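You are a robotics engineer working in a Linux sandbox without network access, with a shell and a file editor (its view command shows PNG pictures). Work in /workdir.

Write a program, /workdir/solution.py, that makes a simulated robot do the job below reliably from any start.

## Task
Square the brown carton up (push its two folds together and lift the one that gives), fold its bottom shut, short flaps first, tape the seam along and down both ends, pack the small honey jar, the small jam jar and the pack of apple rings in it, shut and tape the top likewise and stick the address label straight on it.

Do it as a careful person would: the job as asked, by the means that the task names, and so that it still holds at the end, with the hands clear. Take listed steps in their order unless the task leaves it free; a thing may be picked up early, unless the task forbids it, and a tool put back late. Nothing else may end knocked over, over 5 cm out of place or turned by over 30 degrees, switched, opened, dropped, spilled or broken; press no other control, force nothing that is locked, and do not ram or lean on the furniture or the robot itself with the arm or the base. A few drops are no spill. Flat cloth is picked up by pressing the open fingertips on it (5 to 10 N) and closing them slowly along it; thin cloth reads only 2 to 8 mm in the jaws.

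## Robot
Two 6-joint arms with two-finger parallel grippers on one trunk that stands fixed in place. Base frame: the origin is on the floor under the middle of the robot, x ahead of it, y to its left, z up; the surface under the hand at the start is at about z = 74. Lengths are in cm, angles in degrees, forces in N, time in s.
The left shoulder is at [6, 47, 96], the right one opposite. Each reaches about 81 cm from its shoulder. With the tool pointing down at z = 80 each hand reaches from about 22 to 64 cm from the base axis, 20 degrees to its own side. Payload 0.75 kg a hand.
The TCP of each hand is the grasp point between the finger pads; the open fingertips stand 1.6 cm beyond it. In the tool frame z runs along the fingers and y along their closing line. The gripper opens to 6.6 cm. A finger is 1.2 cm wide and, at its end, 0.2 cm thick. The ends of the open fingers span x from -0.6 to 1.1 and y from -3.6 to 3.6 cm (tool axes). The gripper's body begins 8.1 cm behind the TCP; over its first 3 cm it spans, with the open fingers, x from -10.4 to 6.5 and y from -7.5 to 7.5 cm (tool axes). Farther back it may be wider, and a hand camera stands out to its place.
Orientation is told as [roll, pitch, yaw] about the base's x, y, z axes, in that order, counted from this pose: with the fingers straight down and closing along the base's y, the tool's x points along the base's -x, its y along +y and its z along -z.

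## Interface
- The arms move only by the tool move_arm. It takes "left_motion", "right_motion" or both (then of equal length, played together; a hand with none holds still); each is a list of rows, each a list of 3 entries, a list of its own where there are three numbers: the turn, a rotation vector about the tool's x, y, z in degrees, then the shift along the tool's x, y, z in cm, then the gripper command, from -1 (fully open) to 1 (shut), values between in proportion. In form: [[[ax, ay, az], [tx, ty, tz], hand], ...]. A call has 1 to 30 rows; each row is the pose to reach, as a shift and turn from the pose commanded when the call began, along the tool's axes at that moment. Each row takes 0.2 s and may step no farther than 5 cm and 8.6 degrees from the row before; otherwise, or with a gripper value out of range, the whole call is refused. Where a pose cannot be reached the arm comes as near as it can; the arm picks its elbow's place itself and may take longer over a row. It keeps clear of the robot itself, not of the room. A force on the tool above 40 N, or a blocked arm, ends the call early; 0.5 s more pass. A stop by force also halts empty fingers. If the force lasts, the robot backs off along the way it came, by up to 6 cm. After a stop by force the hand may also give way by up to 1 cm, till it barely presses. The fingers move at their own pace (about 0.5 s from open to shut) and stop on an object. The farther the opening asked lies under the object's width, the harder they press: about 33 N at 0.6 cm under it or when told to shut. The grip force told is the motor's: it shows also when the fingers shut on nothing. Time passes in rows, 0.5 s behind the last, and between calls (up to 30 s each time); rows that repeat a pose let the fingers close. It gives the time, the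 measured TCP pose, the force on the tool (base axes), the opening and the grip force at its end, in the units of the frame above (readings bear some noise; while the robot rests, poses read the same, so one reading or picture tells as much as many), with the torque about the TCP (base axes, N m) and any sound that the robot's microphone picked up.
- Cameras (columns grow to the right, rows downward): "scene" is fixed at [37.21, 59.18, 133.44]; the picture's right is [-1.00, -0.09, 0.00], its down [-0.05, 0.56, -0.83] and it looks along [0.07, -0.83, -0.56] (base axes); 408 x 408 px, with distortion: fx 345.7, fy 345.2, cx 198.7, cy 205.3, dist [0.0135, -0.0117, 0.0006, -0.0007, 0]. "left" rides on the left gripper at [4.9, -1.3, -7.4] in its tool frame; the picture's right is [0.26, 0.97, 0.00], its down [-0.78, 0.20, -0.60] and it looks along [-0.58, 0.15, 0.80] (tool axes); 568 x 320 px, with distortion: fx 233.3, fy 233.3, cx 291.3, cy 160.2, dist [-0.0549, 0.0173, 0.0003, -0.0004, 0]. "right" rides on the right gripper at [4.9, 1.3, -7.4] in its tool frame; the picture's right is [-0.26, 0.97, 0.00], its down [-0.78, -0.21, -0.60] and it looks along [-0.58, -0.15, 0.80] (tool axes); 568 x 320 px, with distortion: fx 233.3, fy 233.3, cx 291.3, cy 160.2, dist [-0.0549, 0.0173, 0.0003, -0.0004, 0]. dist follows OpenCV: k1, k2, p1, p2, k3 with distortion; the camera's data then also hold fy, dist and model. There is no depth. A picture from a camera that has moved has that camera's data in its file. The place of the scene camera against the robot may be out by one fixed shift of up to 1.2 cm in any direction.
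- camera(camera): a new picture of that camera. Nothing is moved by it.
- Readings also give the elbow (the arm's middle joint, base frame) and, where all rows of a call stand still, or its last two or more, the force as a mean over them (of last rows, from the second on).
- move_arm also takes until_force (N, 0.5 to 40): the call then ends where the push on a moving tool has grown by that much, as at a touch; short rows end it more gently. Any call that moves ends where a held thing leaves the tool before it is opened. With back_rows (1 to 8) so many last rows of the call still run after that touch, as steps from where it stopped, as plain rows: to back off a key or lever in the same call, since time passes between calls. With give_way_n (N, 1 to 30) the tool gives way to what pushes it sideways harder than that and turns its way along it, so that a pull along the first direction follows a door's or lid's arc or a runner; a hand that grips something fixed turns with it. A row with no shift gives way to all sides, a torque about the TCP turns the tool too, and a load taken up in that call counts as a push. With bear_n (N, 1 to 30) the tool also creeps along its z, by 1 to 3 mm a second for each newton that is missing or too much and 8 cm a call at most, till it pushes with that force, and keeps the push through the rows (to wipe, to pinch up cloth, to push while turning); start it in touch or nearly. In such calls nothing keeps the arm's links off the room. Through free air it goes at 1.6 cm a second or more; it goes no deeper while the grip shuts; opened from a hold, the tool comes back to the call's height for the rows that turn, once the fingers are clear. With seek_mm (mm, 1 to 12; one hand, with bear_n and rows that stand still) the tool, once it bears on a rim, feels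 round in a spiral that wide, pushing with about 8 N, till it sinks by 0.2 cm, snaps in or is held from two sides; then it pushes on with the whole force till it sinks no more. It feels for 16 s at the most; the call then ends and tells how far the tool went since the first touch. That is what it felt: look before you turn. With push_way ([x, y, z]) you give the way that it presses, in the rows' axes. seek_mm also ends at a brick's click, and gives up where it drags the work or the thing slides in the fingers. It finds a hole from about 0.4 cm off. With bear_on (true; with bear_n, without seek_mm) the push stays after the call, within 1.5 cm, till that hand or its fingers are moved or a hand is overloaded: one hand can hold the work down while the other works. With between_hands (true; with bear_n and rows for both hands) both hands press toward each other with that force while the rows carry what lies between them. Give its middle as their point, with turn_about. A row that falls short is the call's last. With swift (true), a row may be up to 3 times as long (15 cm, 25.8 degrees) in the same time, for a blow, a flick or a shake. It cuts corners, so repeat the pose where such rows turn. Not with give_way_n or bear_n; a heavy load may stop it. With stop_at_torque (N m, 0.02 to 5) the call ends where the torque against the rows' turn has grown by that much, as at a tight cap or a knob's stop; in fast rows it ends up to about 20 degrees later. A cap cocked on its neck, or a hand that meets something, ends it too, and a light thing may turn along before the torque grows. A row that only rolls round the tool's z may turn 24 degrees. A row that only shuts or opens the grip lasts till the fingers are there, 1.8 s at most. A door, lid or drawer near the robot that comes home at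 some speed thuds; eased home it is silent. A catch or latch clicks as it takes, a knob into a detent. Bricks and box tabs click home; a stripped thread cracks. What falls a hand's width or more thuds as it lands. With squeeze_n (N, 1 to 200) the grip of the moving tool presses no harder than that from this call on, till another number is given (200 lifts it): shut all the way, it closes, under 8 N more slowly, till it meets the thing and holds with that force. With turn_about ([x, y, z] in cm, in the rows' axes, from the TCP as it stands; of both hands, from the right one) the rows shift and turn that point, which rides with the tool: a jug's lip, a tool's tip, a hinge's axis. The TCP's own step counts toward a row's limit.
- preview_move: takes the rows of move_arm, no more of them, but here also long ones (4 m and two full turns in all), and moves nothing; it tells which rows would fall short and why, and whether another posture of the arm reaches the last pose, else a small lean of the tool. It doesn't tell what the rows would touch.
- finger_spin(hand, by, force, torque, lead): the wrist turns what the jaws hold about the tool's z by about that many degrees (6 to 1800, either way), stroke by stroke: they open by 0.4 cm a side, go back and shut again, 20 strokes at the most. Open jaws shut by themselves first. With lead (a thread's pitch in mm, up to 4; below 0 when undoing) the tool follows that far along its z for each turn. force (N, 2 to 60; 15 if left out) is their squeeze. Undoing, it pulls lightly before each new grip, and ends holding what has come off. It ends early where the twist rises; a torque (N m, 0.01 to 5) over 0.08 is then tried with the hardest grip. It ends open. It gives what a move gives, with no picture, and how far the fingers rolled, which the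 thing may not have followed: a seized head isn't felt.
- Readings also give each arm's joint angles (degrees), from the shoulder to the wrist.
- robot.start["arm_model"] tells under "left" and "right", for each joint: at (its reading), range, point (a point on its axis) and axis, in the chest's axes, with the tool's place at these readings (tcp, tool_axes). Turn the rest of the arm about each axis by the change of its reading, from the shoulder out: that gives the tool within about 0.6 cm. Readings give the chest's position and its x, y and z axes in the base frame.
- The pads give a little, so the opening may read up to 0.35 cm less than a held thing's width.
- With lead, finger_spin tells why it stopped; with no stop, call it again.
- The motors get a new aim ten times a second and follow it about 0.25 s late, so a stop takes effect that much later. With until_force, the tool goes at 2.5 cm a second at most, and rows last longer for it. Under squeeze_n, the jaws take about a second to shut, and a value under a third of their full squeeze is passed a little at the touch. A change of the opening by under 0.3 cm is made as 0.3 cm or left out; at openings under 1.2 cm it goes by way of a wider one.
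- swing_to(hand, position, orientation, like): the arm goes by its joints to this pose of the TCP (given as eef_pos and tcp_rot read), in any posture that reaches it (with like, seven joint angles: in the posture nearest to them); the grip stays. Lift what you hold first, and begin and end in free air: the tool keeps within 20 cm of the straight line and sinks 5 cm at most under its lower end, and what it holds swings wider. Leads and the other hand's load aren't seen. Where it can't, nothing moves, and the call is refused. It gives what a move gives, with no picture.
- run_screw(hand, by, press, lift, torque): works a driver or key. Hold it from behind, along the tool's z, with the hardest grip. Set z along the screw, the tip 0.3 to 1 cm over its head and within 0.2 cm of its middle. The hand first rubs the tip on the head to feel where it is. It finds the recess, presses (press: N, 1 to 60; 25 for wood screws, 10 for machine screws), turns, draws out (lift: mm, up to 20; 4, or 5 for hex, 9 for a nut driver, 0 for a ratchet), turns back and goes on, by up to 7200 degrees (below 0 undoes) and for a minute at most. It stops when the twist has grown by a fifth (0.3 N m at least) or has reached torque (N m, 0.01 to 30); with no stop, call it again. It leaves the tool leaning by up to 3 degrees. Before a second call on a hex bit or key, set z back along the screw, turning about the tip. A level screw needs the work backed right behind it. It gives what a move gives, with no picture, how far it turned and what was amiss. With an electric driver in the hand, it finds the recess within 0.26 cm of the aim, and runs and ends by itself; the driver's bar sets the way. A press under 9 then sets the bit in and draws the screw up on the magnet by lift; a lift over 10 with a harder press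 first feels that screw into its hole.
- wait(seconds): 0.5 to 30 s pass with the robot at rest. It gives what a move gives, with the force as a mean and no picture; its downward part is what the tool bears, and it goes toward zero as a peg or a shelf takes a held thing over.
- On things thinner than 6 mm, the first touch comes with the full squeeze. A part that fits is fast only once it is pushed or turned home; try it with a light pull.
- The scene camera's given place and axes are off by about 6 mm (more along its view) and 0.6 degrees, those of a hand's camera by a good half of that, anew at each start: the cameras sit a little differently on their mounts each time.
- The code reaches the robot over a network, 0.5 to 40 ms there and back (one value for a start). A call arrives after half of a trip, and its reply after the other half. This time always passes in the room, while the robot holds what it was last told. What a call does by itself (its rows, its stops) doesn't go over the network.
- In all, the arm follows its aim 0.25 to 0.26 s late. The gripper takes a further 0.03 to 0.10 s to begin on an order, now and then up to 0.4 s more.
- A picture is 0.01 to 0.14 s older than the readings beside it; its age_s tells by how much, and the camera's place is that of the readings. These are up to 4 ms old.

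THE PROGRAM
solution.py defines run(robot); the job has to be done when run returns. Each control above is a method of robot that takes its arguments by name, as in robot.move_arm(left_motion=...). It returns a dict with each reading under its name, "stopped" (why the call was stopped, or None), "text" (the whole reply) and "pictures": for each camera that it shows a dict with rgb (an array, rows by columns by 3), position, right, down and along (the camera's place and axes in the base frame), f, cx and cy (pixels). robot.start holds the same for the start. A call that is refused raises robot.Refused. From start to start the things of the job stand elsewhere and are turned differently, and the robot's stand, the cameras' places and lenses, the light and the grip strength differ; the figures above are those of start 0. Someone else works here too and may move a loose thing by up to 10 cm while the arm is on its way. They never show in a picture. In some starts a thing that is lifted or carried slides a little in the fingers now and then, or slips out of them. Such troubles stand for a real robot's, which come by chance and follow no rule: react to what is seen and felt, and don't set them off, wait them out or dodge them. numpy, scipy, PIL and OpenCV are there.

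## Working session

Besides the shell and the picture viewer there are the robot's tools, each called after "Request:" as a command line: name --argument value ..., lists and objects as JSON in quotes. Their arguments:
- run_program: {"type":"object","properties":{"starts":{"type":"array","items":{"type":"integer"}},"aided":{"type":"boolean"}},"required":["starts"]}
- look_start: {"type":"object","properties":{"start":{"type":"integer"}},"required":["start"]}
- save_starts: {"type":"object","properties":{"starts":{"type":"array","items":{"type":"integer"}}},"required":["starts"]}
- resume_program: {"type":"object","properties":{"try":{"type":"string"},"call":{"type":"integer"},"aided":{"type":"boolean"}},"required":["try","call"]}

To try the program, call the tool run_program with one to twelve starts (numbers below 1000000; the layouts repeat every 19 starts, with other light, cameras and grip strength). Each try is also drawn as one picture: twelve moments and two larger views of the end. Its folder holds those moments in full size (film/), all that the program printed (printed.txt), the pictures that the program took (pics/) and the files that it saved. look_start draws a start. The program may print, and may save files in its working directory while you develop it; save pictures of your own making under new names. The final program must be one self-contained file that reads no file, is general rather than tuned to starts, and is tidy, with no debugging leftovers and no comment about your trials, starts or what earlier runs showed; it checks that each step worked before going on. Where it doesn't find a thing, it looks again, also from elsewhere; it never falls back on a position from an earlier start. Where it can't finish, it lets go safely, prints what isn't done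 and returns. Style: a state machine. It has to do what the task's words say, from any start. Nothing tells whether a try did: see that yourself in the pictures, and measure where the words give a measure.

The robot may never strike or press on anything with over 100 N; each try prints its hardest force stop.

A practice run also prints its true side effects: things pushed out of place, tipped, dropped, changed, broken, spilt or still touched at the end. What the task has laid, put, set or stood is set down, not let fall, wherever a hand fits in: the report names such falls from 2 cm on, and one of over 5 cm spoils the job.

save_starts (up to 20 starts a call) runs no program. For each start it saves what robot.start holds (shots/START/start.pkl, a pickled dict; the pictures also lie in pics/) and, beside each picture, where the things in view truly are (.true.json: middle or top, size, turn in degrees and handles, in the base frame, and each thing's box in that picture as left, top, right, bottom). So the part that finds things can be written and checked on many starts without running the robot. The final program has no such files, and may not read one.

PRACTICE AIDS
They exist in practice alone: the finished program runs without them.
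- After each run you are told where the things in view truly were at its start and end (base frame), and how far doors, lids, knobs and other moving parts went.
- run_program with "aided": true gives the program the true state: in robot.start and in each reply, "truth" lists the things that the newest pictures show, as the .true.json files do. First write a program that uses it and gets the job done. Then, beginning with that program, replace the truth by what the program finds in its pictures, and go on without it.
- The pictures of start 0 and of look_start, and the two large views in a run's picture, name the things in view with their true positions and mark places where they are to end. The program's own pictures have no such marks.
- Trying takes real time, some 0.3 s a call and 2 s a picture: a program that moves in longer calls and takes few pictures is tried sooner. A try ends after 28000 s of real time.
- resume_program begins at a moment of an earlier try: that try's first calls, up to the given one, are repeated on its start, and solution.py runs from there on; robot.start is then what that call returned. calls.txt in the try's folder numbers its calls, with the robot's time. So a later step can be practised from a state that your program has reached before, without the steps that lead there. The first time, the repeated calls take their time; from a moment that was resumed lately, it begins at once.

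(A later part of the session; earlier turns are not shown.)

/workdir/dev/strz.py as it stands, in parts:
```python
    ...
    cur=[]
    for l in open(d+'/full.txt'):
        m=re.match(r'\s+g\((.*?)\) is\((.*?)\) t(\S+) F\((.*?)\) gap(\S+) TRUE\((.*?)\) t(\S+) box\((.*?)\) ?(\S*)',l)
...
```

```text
truly, at the start (base frame, cm): brown carton middle [45.4, -8.2, 74.2], turned -89.0 degrees; small honey jar middle [47.6, 20.8, 78.2], turned -74.0 degrees; brown carton inside top [41.2, -8.2, 81.3], turned -89.0 degrees; small jam jar middle [40.6, 18.8, 78.2], turned -74.0 degrees; pack of apple rings middle [33.5, 16.8, 78.3], turned -74.0 degrees; address label middle [57.8, 16.4, 81.5], turned -90.0 degrees; brown carton back bottom flap middle [37.1, -22.3, 75.1], turned to 0.0 degrees (shut 90.0, open 0.0); brown carton front bottom flap middle [37.0, -8.3, 74.2], turned to 0.0 degrees (shut 90.0, open 0.0); brown carton left bottom flap middle [37.3, -5.3, 74.8], turned to 0.0 degrees (shut 90.0, open 0.0); brown carton right bottom flap middle [37.5, -25.3, 74.4], turned to -0.0 degrees (shut 90.0, open 0.0); brown carton back wall middle [45.5, -22.2, 75.1], turned to 178.0 degrees (shut 90.0, open 0.0); brown carton left wall middle [45.3, -5.2, 74.8], turned to 2.0 degrees (shut 90.0, open 0.0); farm goods board middle [40.6, 18.8, 74.4], turned -74.0 degrees; brown carton right wall middle [45.5, -25.2, 74.4], turned to 2.0 degrees (shut 90.0, open 0.0); brown carton left top flap middle [53.3, -5.1, 74.8], turned to 0.0 degrees (shut 90.0, open 0.0); brown carton back top flap middle [53.9, -22.1, 75.1], turned to 0.0 degrees (shut 90.0, open 0.0)
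truly, at the end (base frame, cm): brown carton middle [44.7, -13.0, 79.0], turned -49.0 degrees; address label middle [41.7, -15.5, 84.0], turned -138.0 degrees; farm goods board middle [40.6, 18.8, 74.4], turned -74.0 degrees; label feeder middle [61.3, 16.4, 77.7], turned -90.0 degrees; brown carton left top flap middle [35.0, -12.7, 83.4], turned to 90.0 degrees (shut 90.0, open 0.0); brown carton front top flap middle [42.0, -15.3, 83.8], turned to 90.3 degrees (shut 90.0, open 0.0); brown carton left wall middle [32.6, -10.0, 79.0], turned to 89.6 degrees (shut 90.0, open 0.0); brown carton back top flap middle [36.6, -20.1, 83.8], turned to 90.2 degrees (shut 90.0, open 0.0); brown carton right top flap middle [43.6, -22.7, 83.4], turned to 90.0 degrees (shut 90.0, open 0.0); red tape gun middle [46.5, -42.4, 76.9], turned -10.0 degrees; brown carton back wall middle [33.9, -22.4, 79.0], turned to 90.4 degrees (shut 90.0, open 0.0); brown carton right wall middle [45.9, -25.4, 79.0], turned to 89.6 degrees (shut 90.0, open 0.0)
truly, parts that move: brown carton back bottom flap turns from 90 (shut) to 0 (open) degrees: 0 at the start, -1.3 to 90.4 on the way, 90.2 at the end; brown carton front bottom flap turns from 90 (shut) to 0 (open) degrees: 0 at the start, 0 to 90.4 on the way, 90 at the end; brown carton left bottom flap turns from 90 (shut) to 0 (open) degrees: 0 at the start, -0.1 to 99.8 on the way, 89.7 at the end; brown carton right bottom flap turns from 90 (shut) to 0 (open) degrees: -0 at the start, -0.1 to 105 on the way, 89.8 at the end; brown carton back wall turns from 90 (shut) to 0 (open) degrees: 178 at the start, 45 to 178 on the way, 90.4 at the end; brown carton left wall turns from 90 (shut) to 0 (open) degrees: 2 at the start, 2 to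 135 on the way, 89.6 at the end; brown carton right wall turns from 90 (shut) to 0 (open) degrees: 2 at the start, 2 to 135 on the way, 89.6 at the end; brown carton left top flap turns from 90 (shut) to 0 (open) degrees: 0 at the start, -3.4 to 101.7 on the way, 90 at the end
The label lies 1 degrees off the seam's direction.

start 437: the program ran to its end; ended at 2109 s after 1558 calls; force stops 0; side effects: parcel jam broken; spilled 68 ml or g; something was spilt; picture: runs/089_start437/film.png
truly, at the start (base frame, cm): brown carton middle [49.7, -12.4, 74.2], turned -120.0 degrees; small honey jar middle [46.4, 12.6, 78.2], turned -84.0 degrees; brown carton inside top [46.1, -10.3, 81.3], turned -120.0 degrees; small jam jar middle [39.1, 11.8, 78.2], turned -84.0 degrees; pack of apple rings middle [31.8, 11.1, 78.3], turned -84.0 degrees; address label middle [58.0, 11.1, 81.5], turned -87.0 degrees; farm goods board middle [39.1, 11.8, 74.4], turned -84.0 degrees; brown carton back bottom flap middle [35.5, -20.3, 75.1], turned to 0.0 degrees (shut 90.0, open 0.0); brown carton front bottom flap middle [42.5, -8.2, 74.2], turned to 0.0 degrees (shut 90.0, open 0.0); brown carton left bottom flap middle [44.3, -5.8, 74.8], turned to 0.0 degrees (shut 90.0, open 0.0); brown carton right bottom flap middle [34.3, -23.1, 74.4], turned to -0.0 degrees (shut 90.0, open 0.0); brown carton back wall middle [42.8, -24.5, 75.1], turned to 178.0 degrees (shut 90.0, open 0.0); brown carton left wall middle [51.2, -9.8, 74.8], turned to 2.0 degrees (shut 90.0, open 0.0); brown carton right wall middle [41.2, -27.1, 74.4], turned to 2.0 degrees (shut 90.0, open 0.0); label feeder middle [61.5, 11.3, 77.7], turned -87.0 degrees; brown carton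 back top flap middle [50.0, -28.7, 75.1], turned to 0.0 degrees (shut 90.0, open 0.0)
truly, at the end (base frame, cm): brown carton middle [44.2, -12.8, 79.0], turned -51.0 degrees; small honey jar middle [42.5, 0.7, 77.4], turned -133.0 degrees; brown carton inside top [38.7, -17.4, 74.8], turned -51.0 degrees; small jam jar middle [-678.2, 1566.2, -6000.2], turned 70.0 degrees; pack of apple rings middle [31.7, 11.2, 78.3], turned -84.0 degrees; address label middle [58.0, 11.1, 81.5], turned -87.0 degrees; farm goods board middle [39.1, 11.9, 74.4], turned -84.0 degrees; brown carton left top flap middle [32.2, -9.6, 87.0], turned to 0.7 degrees (shut 90.0, open 0.0); brown carton front top flap middle [44.2, -12.8, 87.4], turned to -0.3 degrees (shut 90.0, open 0.0); label feeder middle [61.5, 11.3, 77.7], turned -87.0 degrees; brown carton left wall middle [32.2, -9.5, 79.0], turned to 89.7 degrees (shut 90.0, open 0.0); brown carton right top flap middle [45.1, -25.3, 87.0], turned to -0.0 degrees (shut 90.0, open 0.0); brown carton left bottom flap middle [34.5, -12.3, 74.6], turned to 89.9 degrees (shut 90.0, open 0.0); brown carton back top flap middle [33.1, -22.0, 87.4], turned to -0.1 degrees (shut 90.0, open 0.0); brown carton front bottom flap middle [41.5, -15.1, 74.2], turned to 90.2 degrees (shut 90.0, open 0.0); red tape gun middle [44.0, -47.7, 76.9], turned 8.0 degrees
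truly, parts that move: brown carton back bottom flap turns from 90 (shut) to 0 (open) degrees: 0 at the start, -1.5 to 90.3 on the way, 90.2 at the end; brown carton front bottom flap turns from 90 (shut) to 0 (open) degrees: 0 at the start, 0 to 90.4 on the way, 90.2 at the end; brown carton left bottom flap turns from 90 (shut) to 0 (open) degrees: 0 at the start, -0.1 to 100.5 on the way, 89.9 at the end; brown carton right bottom flap turns from 90 (shut) to 0 (open) degrees: -0 at the start, -0.1 to 102.4 on the way, 89.9 at the end; brown carton back wall turns from 90 (shut) to 0 (open) degrees: 178 at the start, 45 to 178 on the way, 90.3 at the end; brown carton left wall turns from 90 (shut) to 0 (open) degrees: 2 at the start, 2 to 135 on the way, 89.7 at the end; brown carton right wall turns from 90 (shut) to 0 (open) degrees: 2 at the start, 2 to 135 on the way, 89.7 at the end; brown carton back top flap turns from 90 (shut) to 0 (open) degrees: 0 at the start, -0.1 to 2.5 on the way, -0.1 at the end
put_in: stopped in row 7 (right hand): the held thing left the tool; the commanded pose is now the measured one
take_stock: not found: jam jar
find_good: the fallen jam jar is not found
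find_good: the fallen jam jar is not found
find_good: the fallen jam jar is not found
find_good: the fallen jam jar is not found
find_good: the fallen jam jar is not found
find_good: the fallen jam jar is not found
find_good: the fallen jam jar is not found
find_good: the fallen jam jar is not found
find_good: the fallen jam jar is not found
find_good: the fallen jam jar is not found
find_good: the fallen jam jar is not found
find_good: the fallen jam jar is not found
find_good: the fallen jam jar is not found
find_good: tried too often
Not finished: the goods are not all packed; its top is not taped shut; the label is not stuck on

start 438: the program ran to its end; ended at 808 s after 591 calls; force stops 1, the hardest at 44 N; side effects: none; picture: runs/089_start438/film.png
truly, at the start (base frame, cm): small honey jar middle [34.6, 4.4, 78.2], turned -168.0 degrees; brown carton inside top [45.3, -12.3, 81.3], turned -112.0 degrees; small jam jar middle [33.1, 11.5, 78.2], turned -168.0 degrees; pack of apple rings middle [31.5, 18.7, 78.3], turned -168.0 degrees; address label middle [53.9, 9.0, 81.5], turned -63.0 degrees; farm goods board middle [33.1, 11.5, 74.4], turned -168.0 degrees; brown carton front bottom flap middle [41.5, -10.7, 74.2], turned to 0.0 degrees (shut 90.0, open 0.0); brown carton left bottom flap middle [43.0, -8.1, 74.8], turned to 0.0 degrees (shut 90.0, open 0.0); brown carton back bottom flap middle [36.2, -23.7, 75.1], turned to 0.0 degrees (shut 90.0, open 0.0); brown carton right bottom flap middle [35.4, -26.6, 74.4], turned to -0.0 degrees (shut 90.0, open 0.0); brown carton left wall middle [50.4, -11.1, 74.8], turned to 2.0 degrees (shut 90.0, open 0.0); brown carton back wall middle [43.9, -26.8, 75.1], turned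 to 178.0 degrees (shut 90.0, open 0.0); label feeder middle [57.0, 10.6, 77.7], turned -63.0 degrees; brown carton right wall middle [42.8, -29.6, 74.4], turned to 2.0 degrees (shut 90.0, open 0.0); brown carton left top flap middle [57.8, -14.1, 74.8], turned to 0.0 degrees (shut 90.0, open 0.0); brown carton front top flap middle [57.0, -17.1, 74.2], turned to 0.0 degrees (shut 90.0, open 0.0)
truly, at the end (base frame, cm): brown carton middle [44.7, -12.9, 79.0], turned -51.0 degrees; small honey jar middle [34.6, 4.4, 78.2], turned -168.0 degrees; brown carton inside top [39.1, -17.4, 74.8], turned -51.0 degrees; small jam jar middle [33.1, 11.5, 78.2], turned -168.0 degrees; pack of apple rings middle [31.5, 18.7, 78.3], turned -168.0 degrees; address label middle [53.9, 9.0, 81.5], turned -63.0 degrees; brown carton left top flap middle [32.7, -9.5, 87.0], turned to 0.0 degrees (shut 90.0, open 0.0); label feeder middle [57.0, 10.6, 77.7], turned -63.0 degrees; farm goods board middle [33.1, 11.5, 74.4], turned -168.0 degrees; brown carton front top flap middle [44.8, -12.8, 87.4], turned to -1.3 degrees (shut 90.0, open 0.0); brown carton left wall middle [32.7, -9.5, 79.0], turned to 89.7 degrees (shut 90.0, open 0.0); brown carton right top flap middle [45.6, -25.3, 87.0], turned to -0.0 degrees (shut 90.0, open 0.0); brown carton back top flap middle [33.6, -22.0, 87.4], turned to 0.1 degrees (shut 90.0, open 0.0); brown carton left bottom flap middle [35.0, -12.3, 74.6], turned to 89.8 degrees (shut 90.0, open 0.0); brown carton front bottom flap middle [42.0, -15.1, 74.2], turned to 90.2 degrees (shut 90.0, open 0.0); red tape gun middle [44.2, -45.8, 76.9], turned 8.0 degrees
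truly, parts that move: brown carton front bottom flap turns from 90 (shut) to 0 (open) degrees: 0 at the start, 0 to 90.4 on the way, 90.2 at the end; brown carton left bottom flap turns from 90 (shut) to 0 (open) degrees: 0 at the start, -0.2 to 100.4 on the way, 89.8 at the end; brown carton back bottom flap turns from 90 (shut) to 0 (open) degrees: 0 at the start, -1.5 to 90.3 on the way, 90.2 at the end; brown carton right bottom flap turns from 90 (shut) to 0 (open) degrees: -0 at the start, -0.1 to 102 on the way, 89.8 at the end; brown carton left wall turns from 90 (shut) to 0 (open) degrees: 2 at the start, 2 to 135 on the way, 89.7 at the end; brown carton back wall turns from 90 (shut) to 0 (open) degrees: 178 at the start, 45 to 178 on the way, 90.3 at the end; brown carton right wall turns from 90 (shut) to 0 (open) degrees: 2 at the start, 2 to 135 on the way, 89.7 at the end; brown carton left top flap turns from 90 (shut) to 0 (open) degrees: 0 at the start, 0 to 0 on the way, 0 at the end
put_in: swing_to was refused: it found no way there; nothing moved
put_in: swing_to was refused: it found no way there; nothing moved
put_in: swing_to was refused: it found no way there; nothing moved
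put_in: swing_to was refused: it found no way there; nothing moved
put_in: swing_to was refused: it found no way there; nothing moved
put_in: swing_to was refused: it found no way there; nothing moved
put_in: swing_to was refused: it found no way there; nothing moved
put_in: swing_to was refused: it found no way there; nothing moved
put_in: swing_to was refused: it found no way there; nothing moved
put_in: swing_to was refused: it found no way there; nothing moved
put_in: swing_to was refused: it found no way there; nothing moved
put_in: swing_to was refused: it found no way there; nothing moved
put_in: tried too often
Not finished: the goods are not all packed; its top is not taped shut; the label is not stuck on

start 439: the program ran to its end; ended at 1295 s after 813 calls; force stops 1, the hardest at 43 N; side effects: none; picture: runs/089_start439/film.png
truly, at the start (base frame, cm): small honey jar middle [46.8, 2.5, 78.2], turned -99.0 degrees; brown carton inside top [46.1, -19.0, 81.3], turned -117.0 degrees; small jam jar middle [39.6, 3.6, 78.2], turned -99.0 degrees; pack of apple rings middle [32.3, 4.8, 78.3], turned -99.0 degrees; address label middle [56.6, -0.8, 81.5], turned -88.0 degrees; brown carton front bottom flap middle [42.3, -17.1, 74.2], turned to 0.0 degrees (shut 90.0, open 0.0); brown carton left bottom flap middle [44.1, -14.6, 74.8], turned to 0.0 degrees (shut 90.0, open 0.0); brown carton back bottom flap middle [35.9, -29.5, 75.1], turned to 0.0 degrees (shut 90.0, open 0.0); farm goods board middle [39.6, 3.6, 74.4], turned -99.0 degrees; brown carton right bottom flap middle [34.9, -32.4, 74.4], turned to -0.0 degrees (shut 90.0, open 0.0); brown carton left wall middle [51.2, -18.3, 74.8], turned to 2.0 degrees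 (shut 90.0, open 0.0); brown carton back wall middle [43.4, -33.4, 75.1], turned to 178.0 degrees (shut 90.0, open 0.0); brown carton right wall middle [42.0, -36.1, 74.4], turned to 2.0 degrees (shut 90.0, open 0.0); brown carton left top flap middle [58.3, -22.0, 74.8], turned to 0.0 degrees (shut 90.0, open 0.0); brown carton front top flap middle [57.2, -24.8, 74.2], turned to 0.0 degrees (shut 90.0, open 0.0); brown carton back top flap middle [50.8, -37.2, 75.1], turned to 0.0 degrees (shut 90.0, open 0.0)
truly, at the end (base frame, cm): brown carton middle [45.9, -12.9, 79.0], turned -49.0 degrees; address label middle [43.0, -15.3, 84.0], turned -138.0 degrees; farm goods board middle [39.7, 3.6, 74.4], turned -99.0 degrees; brown carton left top flap middle [36.2, -12.5, 83.4], turned to 90.0 degrees (shut 90.0, open 0.0); label feeder middle [60.1, -0.6, 77.7], turned -88.0 degrees; brown carton front top flap middle [43.2, -15.2, 83.8], turned to 90.3 degrees (shut 90.0, open 0.0); brown carton left wall middle [33.9, -9.8, 79.0], turned to 89.7 degrees (shut 90.0, open 0.0); brown carton right top flap middle [44.8, -22.6, 83.4], turned to 90.0 degrees (shut 90.0, open 0.0); brown carton back top flap middle [37.8, -19.9, 83.8], turned to 90.2 degrees (shut 90.0, open 0.0); brown carton right wall middle [47.1, -25.3, 79.0], turned to 89.7 degrees (shut 90.0, open 0.0)
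truly, parts that move: brown carton front bottom flap turns from 90 (shut) to 0 (open) degrees: 0 at the start, 0 to 90.4 on the way, 90 at the end; brown carton left bottom flap turns from 90 (shut) to 0 (open) degrees: 0 at the start, -0.2 to 107.7 on the way, 89.7 at the end; brown carton back bottom flap turns from 90 (shut) to 0 (open) degrees: 0 at the start, -1.5 to 90.4 on the way, 90 at the end; brown carton right bottom flap turns from 90 (shut) to 0 (open) degrees: -0 at the start, -0.1 to 105.6 on the way, 89.8 at the end; brown carton left wall turns from 90 (shut) to 0 (open) degrees: 2 at the start, 2 to 135 on the way, 89.7 at the end; brown carton back wall turns from 90 (shut) to 0 (open) degrees: 178 at the start, 45 to 178 on the way, 90.3 at the end; brown carton right wall turns from 90 (shut) to 0 (open) degrees: 2 at the start, 2 to 135 on the way, 89.7 at the end; brown carton left top flap turns from 90 (shut) to 0 (open) degrees: 0 at the start, -1.7 to 104.2 on the way, 90 at the end
The label lies 0 degrees off the seam's direction.

start 440: the program ran to its end; ended at 1158 s after 733 calls; force stops 1, the hardest at 40 N; side effects: none; picture: runs/089_start440/film.png
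truly, at the start (base frame, cm): brown carton middle [50.0, -8.1, 74.2], turned -93.0 degrees; small honey jar middle [30.9, 12.2, 78.2], turned 116.0 degrees; brown carton inside top [45.8, -7.8, 81.3], turned -93.0 degrees; small jam jar middle [37.4, 15.3, 78.2], turned 116.0 degrees; pack of apple rings middle [44.1, 18.5, 78.3], turned 116.0 degrees; address label middle [56.6, 13.9, 81.5], turned -65.0 degrees; brown carton back bottom flap middle [40.8, -21.5, 75.1], turned to 0.0 degrees (shut 90.0, open 0.0); farm goods board middle [37.4, 15.3, 74.4], turned 116.0 degrees; brown carton front bottom flap middle [41.7, -7.6, 74.2], turned to 0.0 degrees (shut 90.0, open 0.0); brown carton back wall middle [49.2, -22.0, 75.1], turned to 178.0 degrees (shut 90.0, open 0.0); brown carton left bottom flap middle [42.2, -4.6, 74.8], turned to 0.0 degrees (shut 90.0, open 0.0); brown carton left wall middle [50.2, -5.0, 74.8], turned to 2.0 degrees (shut 90.0, open 0.0); brown carton back top flap middle [57.6, -22.5, 75.1], turned to 0.0 degrees (shut 90.0, open 0.0); label feeder middle [59.7, 15.4, 77.7], turned -65.0 degrees; brown carton front top flap middle [58.4, -8.5, 74.2], turned to 0.0 degrees (shut 90.0, open 0.0); brown carton left top flap middle [58.2, -5.5, 74.8], turned to 0.0 degrees (shut 90.0, open 0.0)
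truly, at the end (base frame, cm): brown carton middle [44.9, -13.4, 79.0], turned -49.0 degrees; address label middle [41.8, -16.0, 84.0], turned -138.0 degrees; brown carton right top flap middle [43.9, -23.2, 83.4], turned to 90.0 degrees (shut 90.0, open 0.0); red tape gun middle [44.7, -43.2, 76.9], turned 17.0 degrees; brown carton back top flap middle [36.9, -20.6, 83.8], turned to 90.2 degrees (shut 90.0, open 0.0); brown carton right wall middle [46.3, -25.8, 79.0], turned to 89.6 degrees (shut 90.0, open 0.0); brown carton back wall middle [34.2, -23.0, 79.0], turned to 90.4 degrees (shut 90.0, open 0.0); farm goods board middle [37.4, 15.3, 74.4], turned 116.0 degrees; brown carton front top flap middle [42.2, -15.8, 83.8], turned to 90.3 degrees (shut 90.0, open 0.0); label feeder middle [59.7, 15.4, 77.7], turned -65.0 degrees; brown carton left top flap middle [35.2, -13.2, 83.4], turned to 90.0 degrees (shut 90.0, open 0.0); brown carton left wall middle [32.8, -10.6, 79.0], turned to 89.6 degrees (shut 90.0, open 0.0)
truly, parts that move: brown carton back bottom flap turns from 90 (shut) to 0 (open) degrees: 0 at the start, -1.5 to 90.3 on the way, 90 at the end; brown carton front bottom flap turns from 90 (shut) to 0 (open) degrees: 0 at the start, 0 to 90.4 on the way, 90 at the end; brown carton back wall turns from 90 (shut) to 0 (open) degrees: 178 at the start, 45 to 178 on the way, 90.4 at the end; brown carton left bottom flap turns from 90 (shut) to 0 (open) degrees: 0 at the start, -0.2 to 100 on the way, 89.8 at the end; brown carton left wall turns from 90 (shut) to 0 (open) degrees: 2 at the start, 2 to 135 on the way, 89.6 at the end; brown carton back top flap turns from 90 (shut) to 0 (open) degrees: 0 at the start, -0.9 to 90.4 on the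 way, 90.2 at the end; brown carton front top flap turns from 90 (shut) to 0 (open) degrees: 0 at the start, -0.4 to 90.3 on the way, 90.3 at the end; brown carton left top flap turns from 90 (shut) to 0 (open) degrees: 0 at the start, -1.8 to 100.8 on the way, 90 at the end
return_gun: stopped (left hand): the force on the tool passed its limit at 40 N (the readings are from after the stop); the commanded pose is now the measured one
The label lies 1 degrees off the seam's direction.

start 441: the program ran to its end; ended at 1224 s after 788 calls; force stops 1, the hardest at 43 N; side effects: none; picture: runs/089_start441/film.png
truly, at the start (base frame, cm): small honey jar middle [41.3, 23.2, 78.2], turned 1.0 degrees; brown carton inside top [41.8, -6.4, 81.3], turned -80.0 degrees; small jam jar middle [41.4, 15.9, 78.2], turned 1.0 degrees; pack of apple rings middle [41.5, 8.5, 78.3], turned 1.0 degrees; address label middle [52.6, 16.1, 81.5], turned -87.0 degrees; brown carton left bottom flap middle [37.6, -4.1, 74.8], turned to 0.0 degrees (shut 90.0, open 0.0); farm goods board middle [41.4, 15.9, 74.4], turned 1.0 degrees; brown carton front bottom flap middle [37.7, -7.1, 74.2], turned to 0.0 degrees (shut 90.0, open 0.0); brown carton back bottom flap middle [40.0, -20.9, 75.1], turned to 0.0 degrees (shut 90.0, open 0.0); brown carton left wall middle [45.5, -2.8, 74.8], turned to 2.0 degrees (shut 90.0, open 0.0); label feeder middle [56.1, 16.3, 77.7], turned -87.0 degrees; brown carton right bottom flap middle [40.9, -23.8, 74.4], turned to -0.0 degrees (shut 90.0, open 0.0); brown carton back wall middle [48.3, -19.5, 75.1], turned to 178.0 degrees (shut 90.0, open 0.0); brown carton left top flap middle [53.3, -1.4, 74.8], turned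 to 0.0 degrees (shut 90.0, open 0.0); brown carton front top flap middle [54.2, -4.3, 74.2], turned to 0.0 degrees (shut 90.0, open 0.0); brown carton back top flap middle [56.6, -18.1, 75.1], turned to 0.0 degrees (shut 90.0, open 0.0)
truly, at the end (base frame, cm): brown carton middle [44.7, -13.0, 79.0], turned -50.0 degrees; address label middle [41.9, -15.8, 84.0], turned -140.0 degrees; farm goods board middle [41.4, 15.9, 74.4], turned 1.0 degrees; label feeder middle [56.1, 16.3, 77.7], turned -87.0 degrees; brown carton left top flap middle [34.9, -12.6, 83.4], turned to 90.0 degrees (shut 90.0, open 0.0); brown carton front top flap middle [41.9, -15.3, 83.8], turned to 90.3 degrees (shut 90.0, open 0.0); brown carton left wall middle [32.6, -9.8, 79.0], turned to 89.7 degrees (shut 90.0, open 0.0); brown carton right top flap middle [43.5, -22.7, 83.4], turned to 90.0 degrees (shut 90.0, open 0.0); brown carton back top flap middle [36.5, -20.0, 83.8], turned to 90.2 degrees (shut 90.0, open 0.0); red tape gun middle [42.4, -37.5, 76.9], turned 21.0 degrees; brown carton right wall middle [45.8, -25.4, 79.0], turned to 89.7 degrees (shut 90.0, open 0.0); carton leaflet middle [76.7, -2.6, 87.3], turned -89.0 degrees
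truly, parts that move: brown carton left bottom flap turns from 90 (shut) to 0 (open) degrees: 0 at the start, -0.1 to 104.3 on the way, 89.7 at the end; brown carton front bottom flap turns from 90 (shut) to 0 (open) degrees: 0 at the start, 0 to 90.4 on the way, 90 at the end; brown carton back bottom flap turns from 90 (shut) to 0 (open) degrees: 0 at the start, -1.6 to 90.3 on the way, 90 at the end; brown carton left wall turns from 90 (shut) to 0 (open) degrees: 2 at the start, 2 to 135 on the way, 89.7 at the end; brown carton right bottom flap turns from 90 (shut) to 0 (open) degrees: -0 at the start, -0.2 to 103.4 on the way, 89.8 at the end; brown carton back wall turns from 90 (shut) to 0 (open) degrees: 178 at the start, 45 to 178 on the way, 90.3 at the end; brown carton left top flap turns from 90 (shut) to 0 (open) degrees: 0 at the start, -1.7 to 102 on the way, 90 at the end; brown carton front top flap turns from 90 (shut) to 0 (open) degrees: 0 at the start, -0.6 to 90.3 on the way, 90.3 at the end
The label lies 1 degrees off the seam's direction.
```

```bash
cd /workdir
cat dev/ulib.py; ls runs/089_start438/pics | tail -8 | tr '\n' ' '; sed -n '480,520p' runs/089_start438/calls.txt | tr '\n' ';'; echo; ls runs/089_start437/pics | grep png | sed -n '95,125p' | tr '\n' ' '
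```

```text
"""U('083_start307'): the pictures of an unaided FINAL run, calibrated as the program would (wrist postures guessed as it chooses them)"""
exec(open('/workdir/dev/vlib.py').read())
ST0=pickle.load(open('/workdir/shots/0/start.pkl','rb'))
class U:
    Refused=KeyError
    def __init__(s,run,calib=True):
        s.dir='/workdir/runs/%s/pics/'%run; s.run=run
        s.files={}
        for f in glob.glob(s.dir+'*.png'):
            n,e=os.path.basename(f)[:-4].split('_')
            if int(n): s.files[int(n)]=e
        s.start=dict(ST0); s.job=job=Job(s); job.rig.wait=lambda t:None
        s.n=1; job.choose_perches(job.eyes.take('scene')); s.read={}; s.perch={}
        for n in sorted(s.files):
            h=s.files[n]
            if h=='scene': continue
            a=job.arms[h]; M=camera_pose(s.data(n,False))@inverse(job.eyes.mount[h])
            try: q=a.posture([M])
            except Trouble: q=a.solve(M,a.q)
            s.read[n]=a.reading=q
        s.ns=sorted(s.files)
        if calib:
            f='/workdir/runs/%s/calib.pkl'%run
            ns=s.ns[1:21]; P=[s.pic(n) for n in ns]
            if not os.path.exists(f):
                place=next(p for p in (job.find_flat([p]) for p in P[:3]) if p is not None)
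                place,sup=job.eyes.calibrate(CARTON,lying_carton,place,P); pickle.dump((place,sup,job.eyes.errors),open(f,'wb'))
            s.place,s.sup,job.eyes.errors=pickle.load(open(f,'rb')); job.carton=job.before=np.r_[s.place,2]
    def data(s,n,rgb=True):
        b=s.dir+'%03d_%s'%(n,s.files[n]); d=json.load(open(b+'.json')) if os.path.exists(b+'.json') else json.load(open(s.dir+'000_scene.json'))
        if rgb: d['rgb']=cv2.imread(b+'.png')[...,::-1]
        return d
    def camera(s,camera): return dict(pictures={camera:s.data(s.n)})
    def pic(s,n,flip=False):
        s.n=n; h=s.files[n]
        if h!='scene': s.job.arms[h].reading=Arm.flipped(s.read[n]) if flip else s.read[n]
        p=s.job.eyes.take(h); p.n=n; return p
    def pics(s,a,b): return [s.pic(n) for n in s.ns if a<=n<=b]
611_right.json 611_right.png 623_scene.json 623_scene.png 625_left.json 625_left.png 627_right.json 627_right.png 480 744.1 s wait;481 744.2 s camera;482 745.2 s wait;483 745.2 s camera;484 747.4 s swing_to;485 748.5 s swing_to;486 749.5 s swing_to;487 750.3 s swing_to;488 753.1 s move_arm;489 754.5 s swing_to;490 755.9 s swing_to;491 755.9 s camera;492 757.0 s wait;493 757.0 s camera;494 758.0 s wait;495 758.1 s camera;496 760.2 s swing_to;497 761.3 s swing_to;498 762.2 s swing_to;499 763.1 s swing_to;500 765.7 s move_arm;501 767.1 s swing_to;502 768.5 s swing_to;503 768.5 s camera;504 769.6 s wait;505 769.6 s camera;506 770.7 s wait;507 770.7 s camera;508 772.8 s swing_to;509 774.0 s swing_to;510 774.9 s swing_to;511 775.7 s swing_to;512 778.3 s move_arm;513 779.8 s swing_to;514 781.2 s swing_to;515 781.2 s camera;516 782.3 s wait;517 782.3 s camera;518 783.4 s wait;519 783.4 s camera;520 785.4 s swing_to;
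1214_right.png 1217_right.png 1220_scene.png 1224_left.png 1227_left.png 1231_left.png 1235_left.png 1239_left.png 123_left.png 1243_left.png 1246_left.png 1247_scene.png 1251_left.png 1254_left.png 1257_left.png 1262_left.png 1265_scene.png 1267_left.png 1269_right.png 1273_right.png 1277_right.png 1280_right.png 1284_right.png 1287_scene.png 128_left.png 1290_left.png 1294_left.png 1298_left.png 1302_left.png 1305_left.png 1309_left.png 
```

```bash
cd /workdir && grep -h "swing_to refused" runs/0*/full.txt | sed 's/.*refused//' | sort | uniq -c; grep -c "swing_to refused" runs/0[678]*/full.txt | grep -v ":0" | tr '\n' ' ' | sed 's#runs/##g; s#/full.txt##g'; awk 'NR>=470 && NR<=600' runs/089_start437/calls.txt | awk '{printf "%s:%s:%s ", $1,$2,substr($4,1,2)}'
```

```text
     47  it found no way there; nothing moved
066_start11:8 066_start13:8 066_start16:3 066_start2:8 066_start7:8 067_start7:1 069_start21:1 069_start6:1 074_start26:1 074_start51:2 076_start203:1 084_start29:1 084_start311:1 085_start311:1 088_start311:1 088_start407:1 470:730.4:ca 471:737.8:ca 472:740.5:sw 473:743.1:sw 474:744.1:wa 475:744.1:ca 476:745.9:sw 477:746.9:wa 478:746.9:ca 479:749.1:sw 480:751.2:sw 481:752.2:wa 482:752.3:ca 483:753.6:sw 484:755.0:sw 485:756.0:wa 486:756.0:ca 487:760.2:sw 488:762.1:sw 489:764.8:sw 490:766.4:sw 491:767.5:mo 492:767.5:ca 493:768.5:wa 494:768.6:ca 495:770.1:mo 496:772.1:mo 497:773.4:mo 498:780.0:mo 499:781.1:mo 500:782.2:mo 501:783.7:mo 502:785.1:mo 503:786.4:mo 504:788.2:sw 505:791.0:sw 506:793.6:sw 507:794.6:wa 508:794.6:ca 509:795.9:sw 510:797.2:sw 511:798.2:wa 512:798.2:ca 513:800.4:sw 514:802.5:sw 515:803.5:wa 516:803.5:ca 517:804.8:sw 518:806.1:sw 519:807.1:wa 520:807.1:ca 521:808.8:sw 522:811.8:ca 523:813.5:sw 524:815.0:sw 525:816.0:wa 526:816.1:ca 527:817.6:sw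 528:819.2:sw 529:820.2:wa 530:820.2:ca 531:821.7:sw 532:823.1:sw 533:824.1:wa 534:824.1:ca 535:826.7:sw 536:827.7:wa 537:827.7:ca 538:830.0:sw 539:831.0:wa 540:831.0:ca 541:832.3:sw 542:833.6:sw 543:834.6:wa 544:834.6:ca 545:836.2:sw 546:837.2:wa 547:837.2:ca 548:845.6:ca 549:848.3:sw 550:851.0:sw 551:852.0:wa 552:852.0:ca 553:854.1:sw 554:856.3:sw 555:857.3:wa 556:857.3:ca 557:859.2:sw 558:860.2:wa 559:860.2:ca 560:861.9:sw 561:862.9:wa 562:862.9:ca 563:866.0:sw 564:867.9:sw 565:870.6:sw 566:873.0:sw 567:874.1:mo 568:874.1:ca 569:875.1:wa 570:875.2:ca 571:876.7:mo 572:878.6:mo 573:880.0:mo 574:885.7:mo 575:886.8:mo 576:888.2:mo 577:889.5:mo 578:891.0:mo 579:892.2:sw 580:894.9:sw 581:897.4:sw 582:898.4:wa 583:898.5:ca 584:899.8:sw 585:901.1:sw 586:902.2:wa 587:902.2:ca 588:904.2:sw 589:906.3:sw 590:907.3:wa 591:907.3:ca 592:908.9:sw 593:909.9:wa 594:909.9:ca 595:911.1:sw 596:912.4:sw 597:914.0:ca 598:916.6:sw 599:917.6:wa 600:917.6:ca 
```

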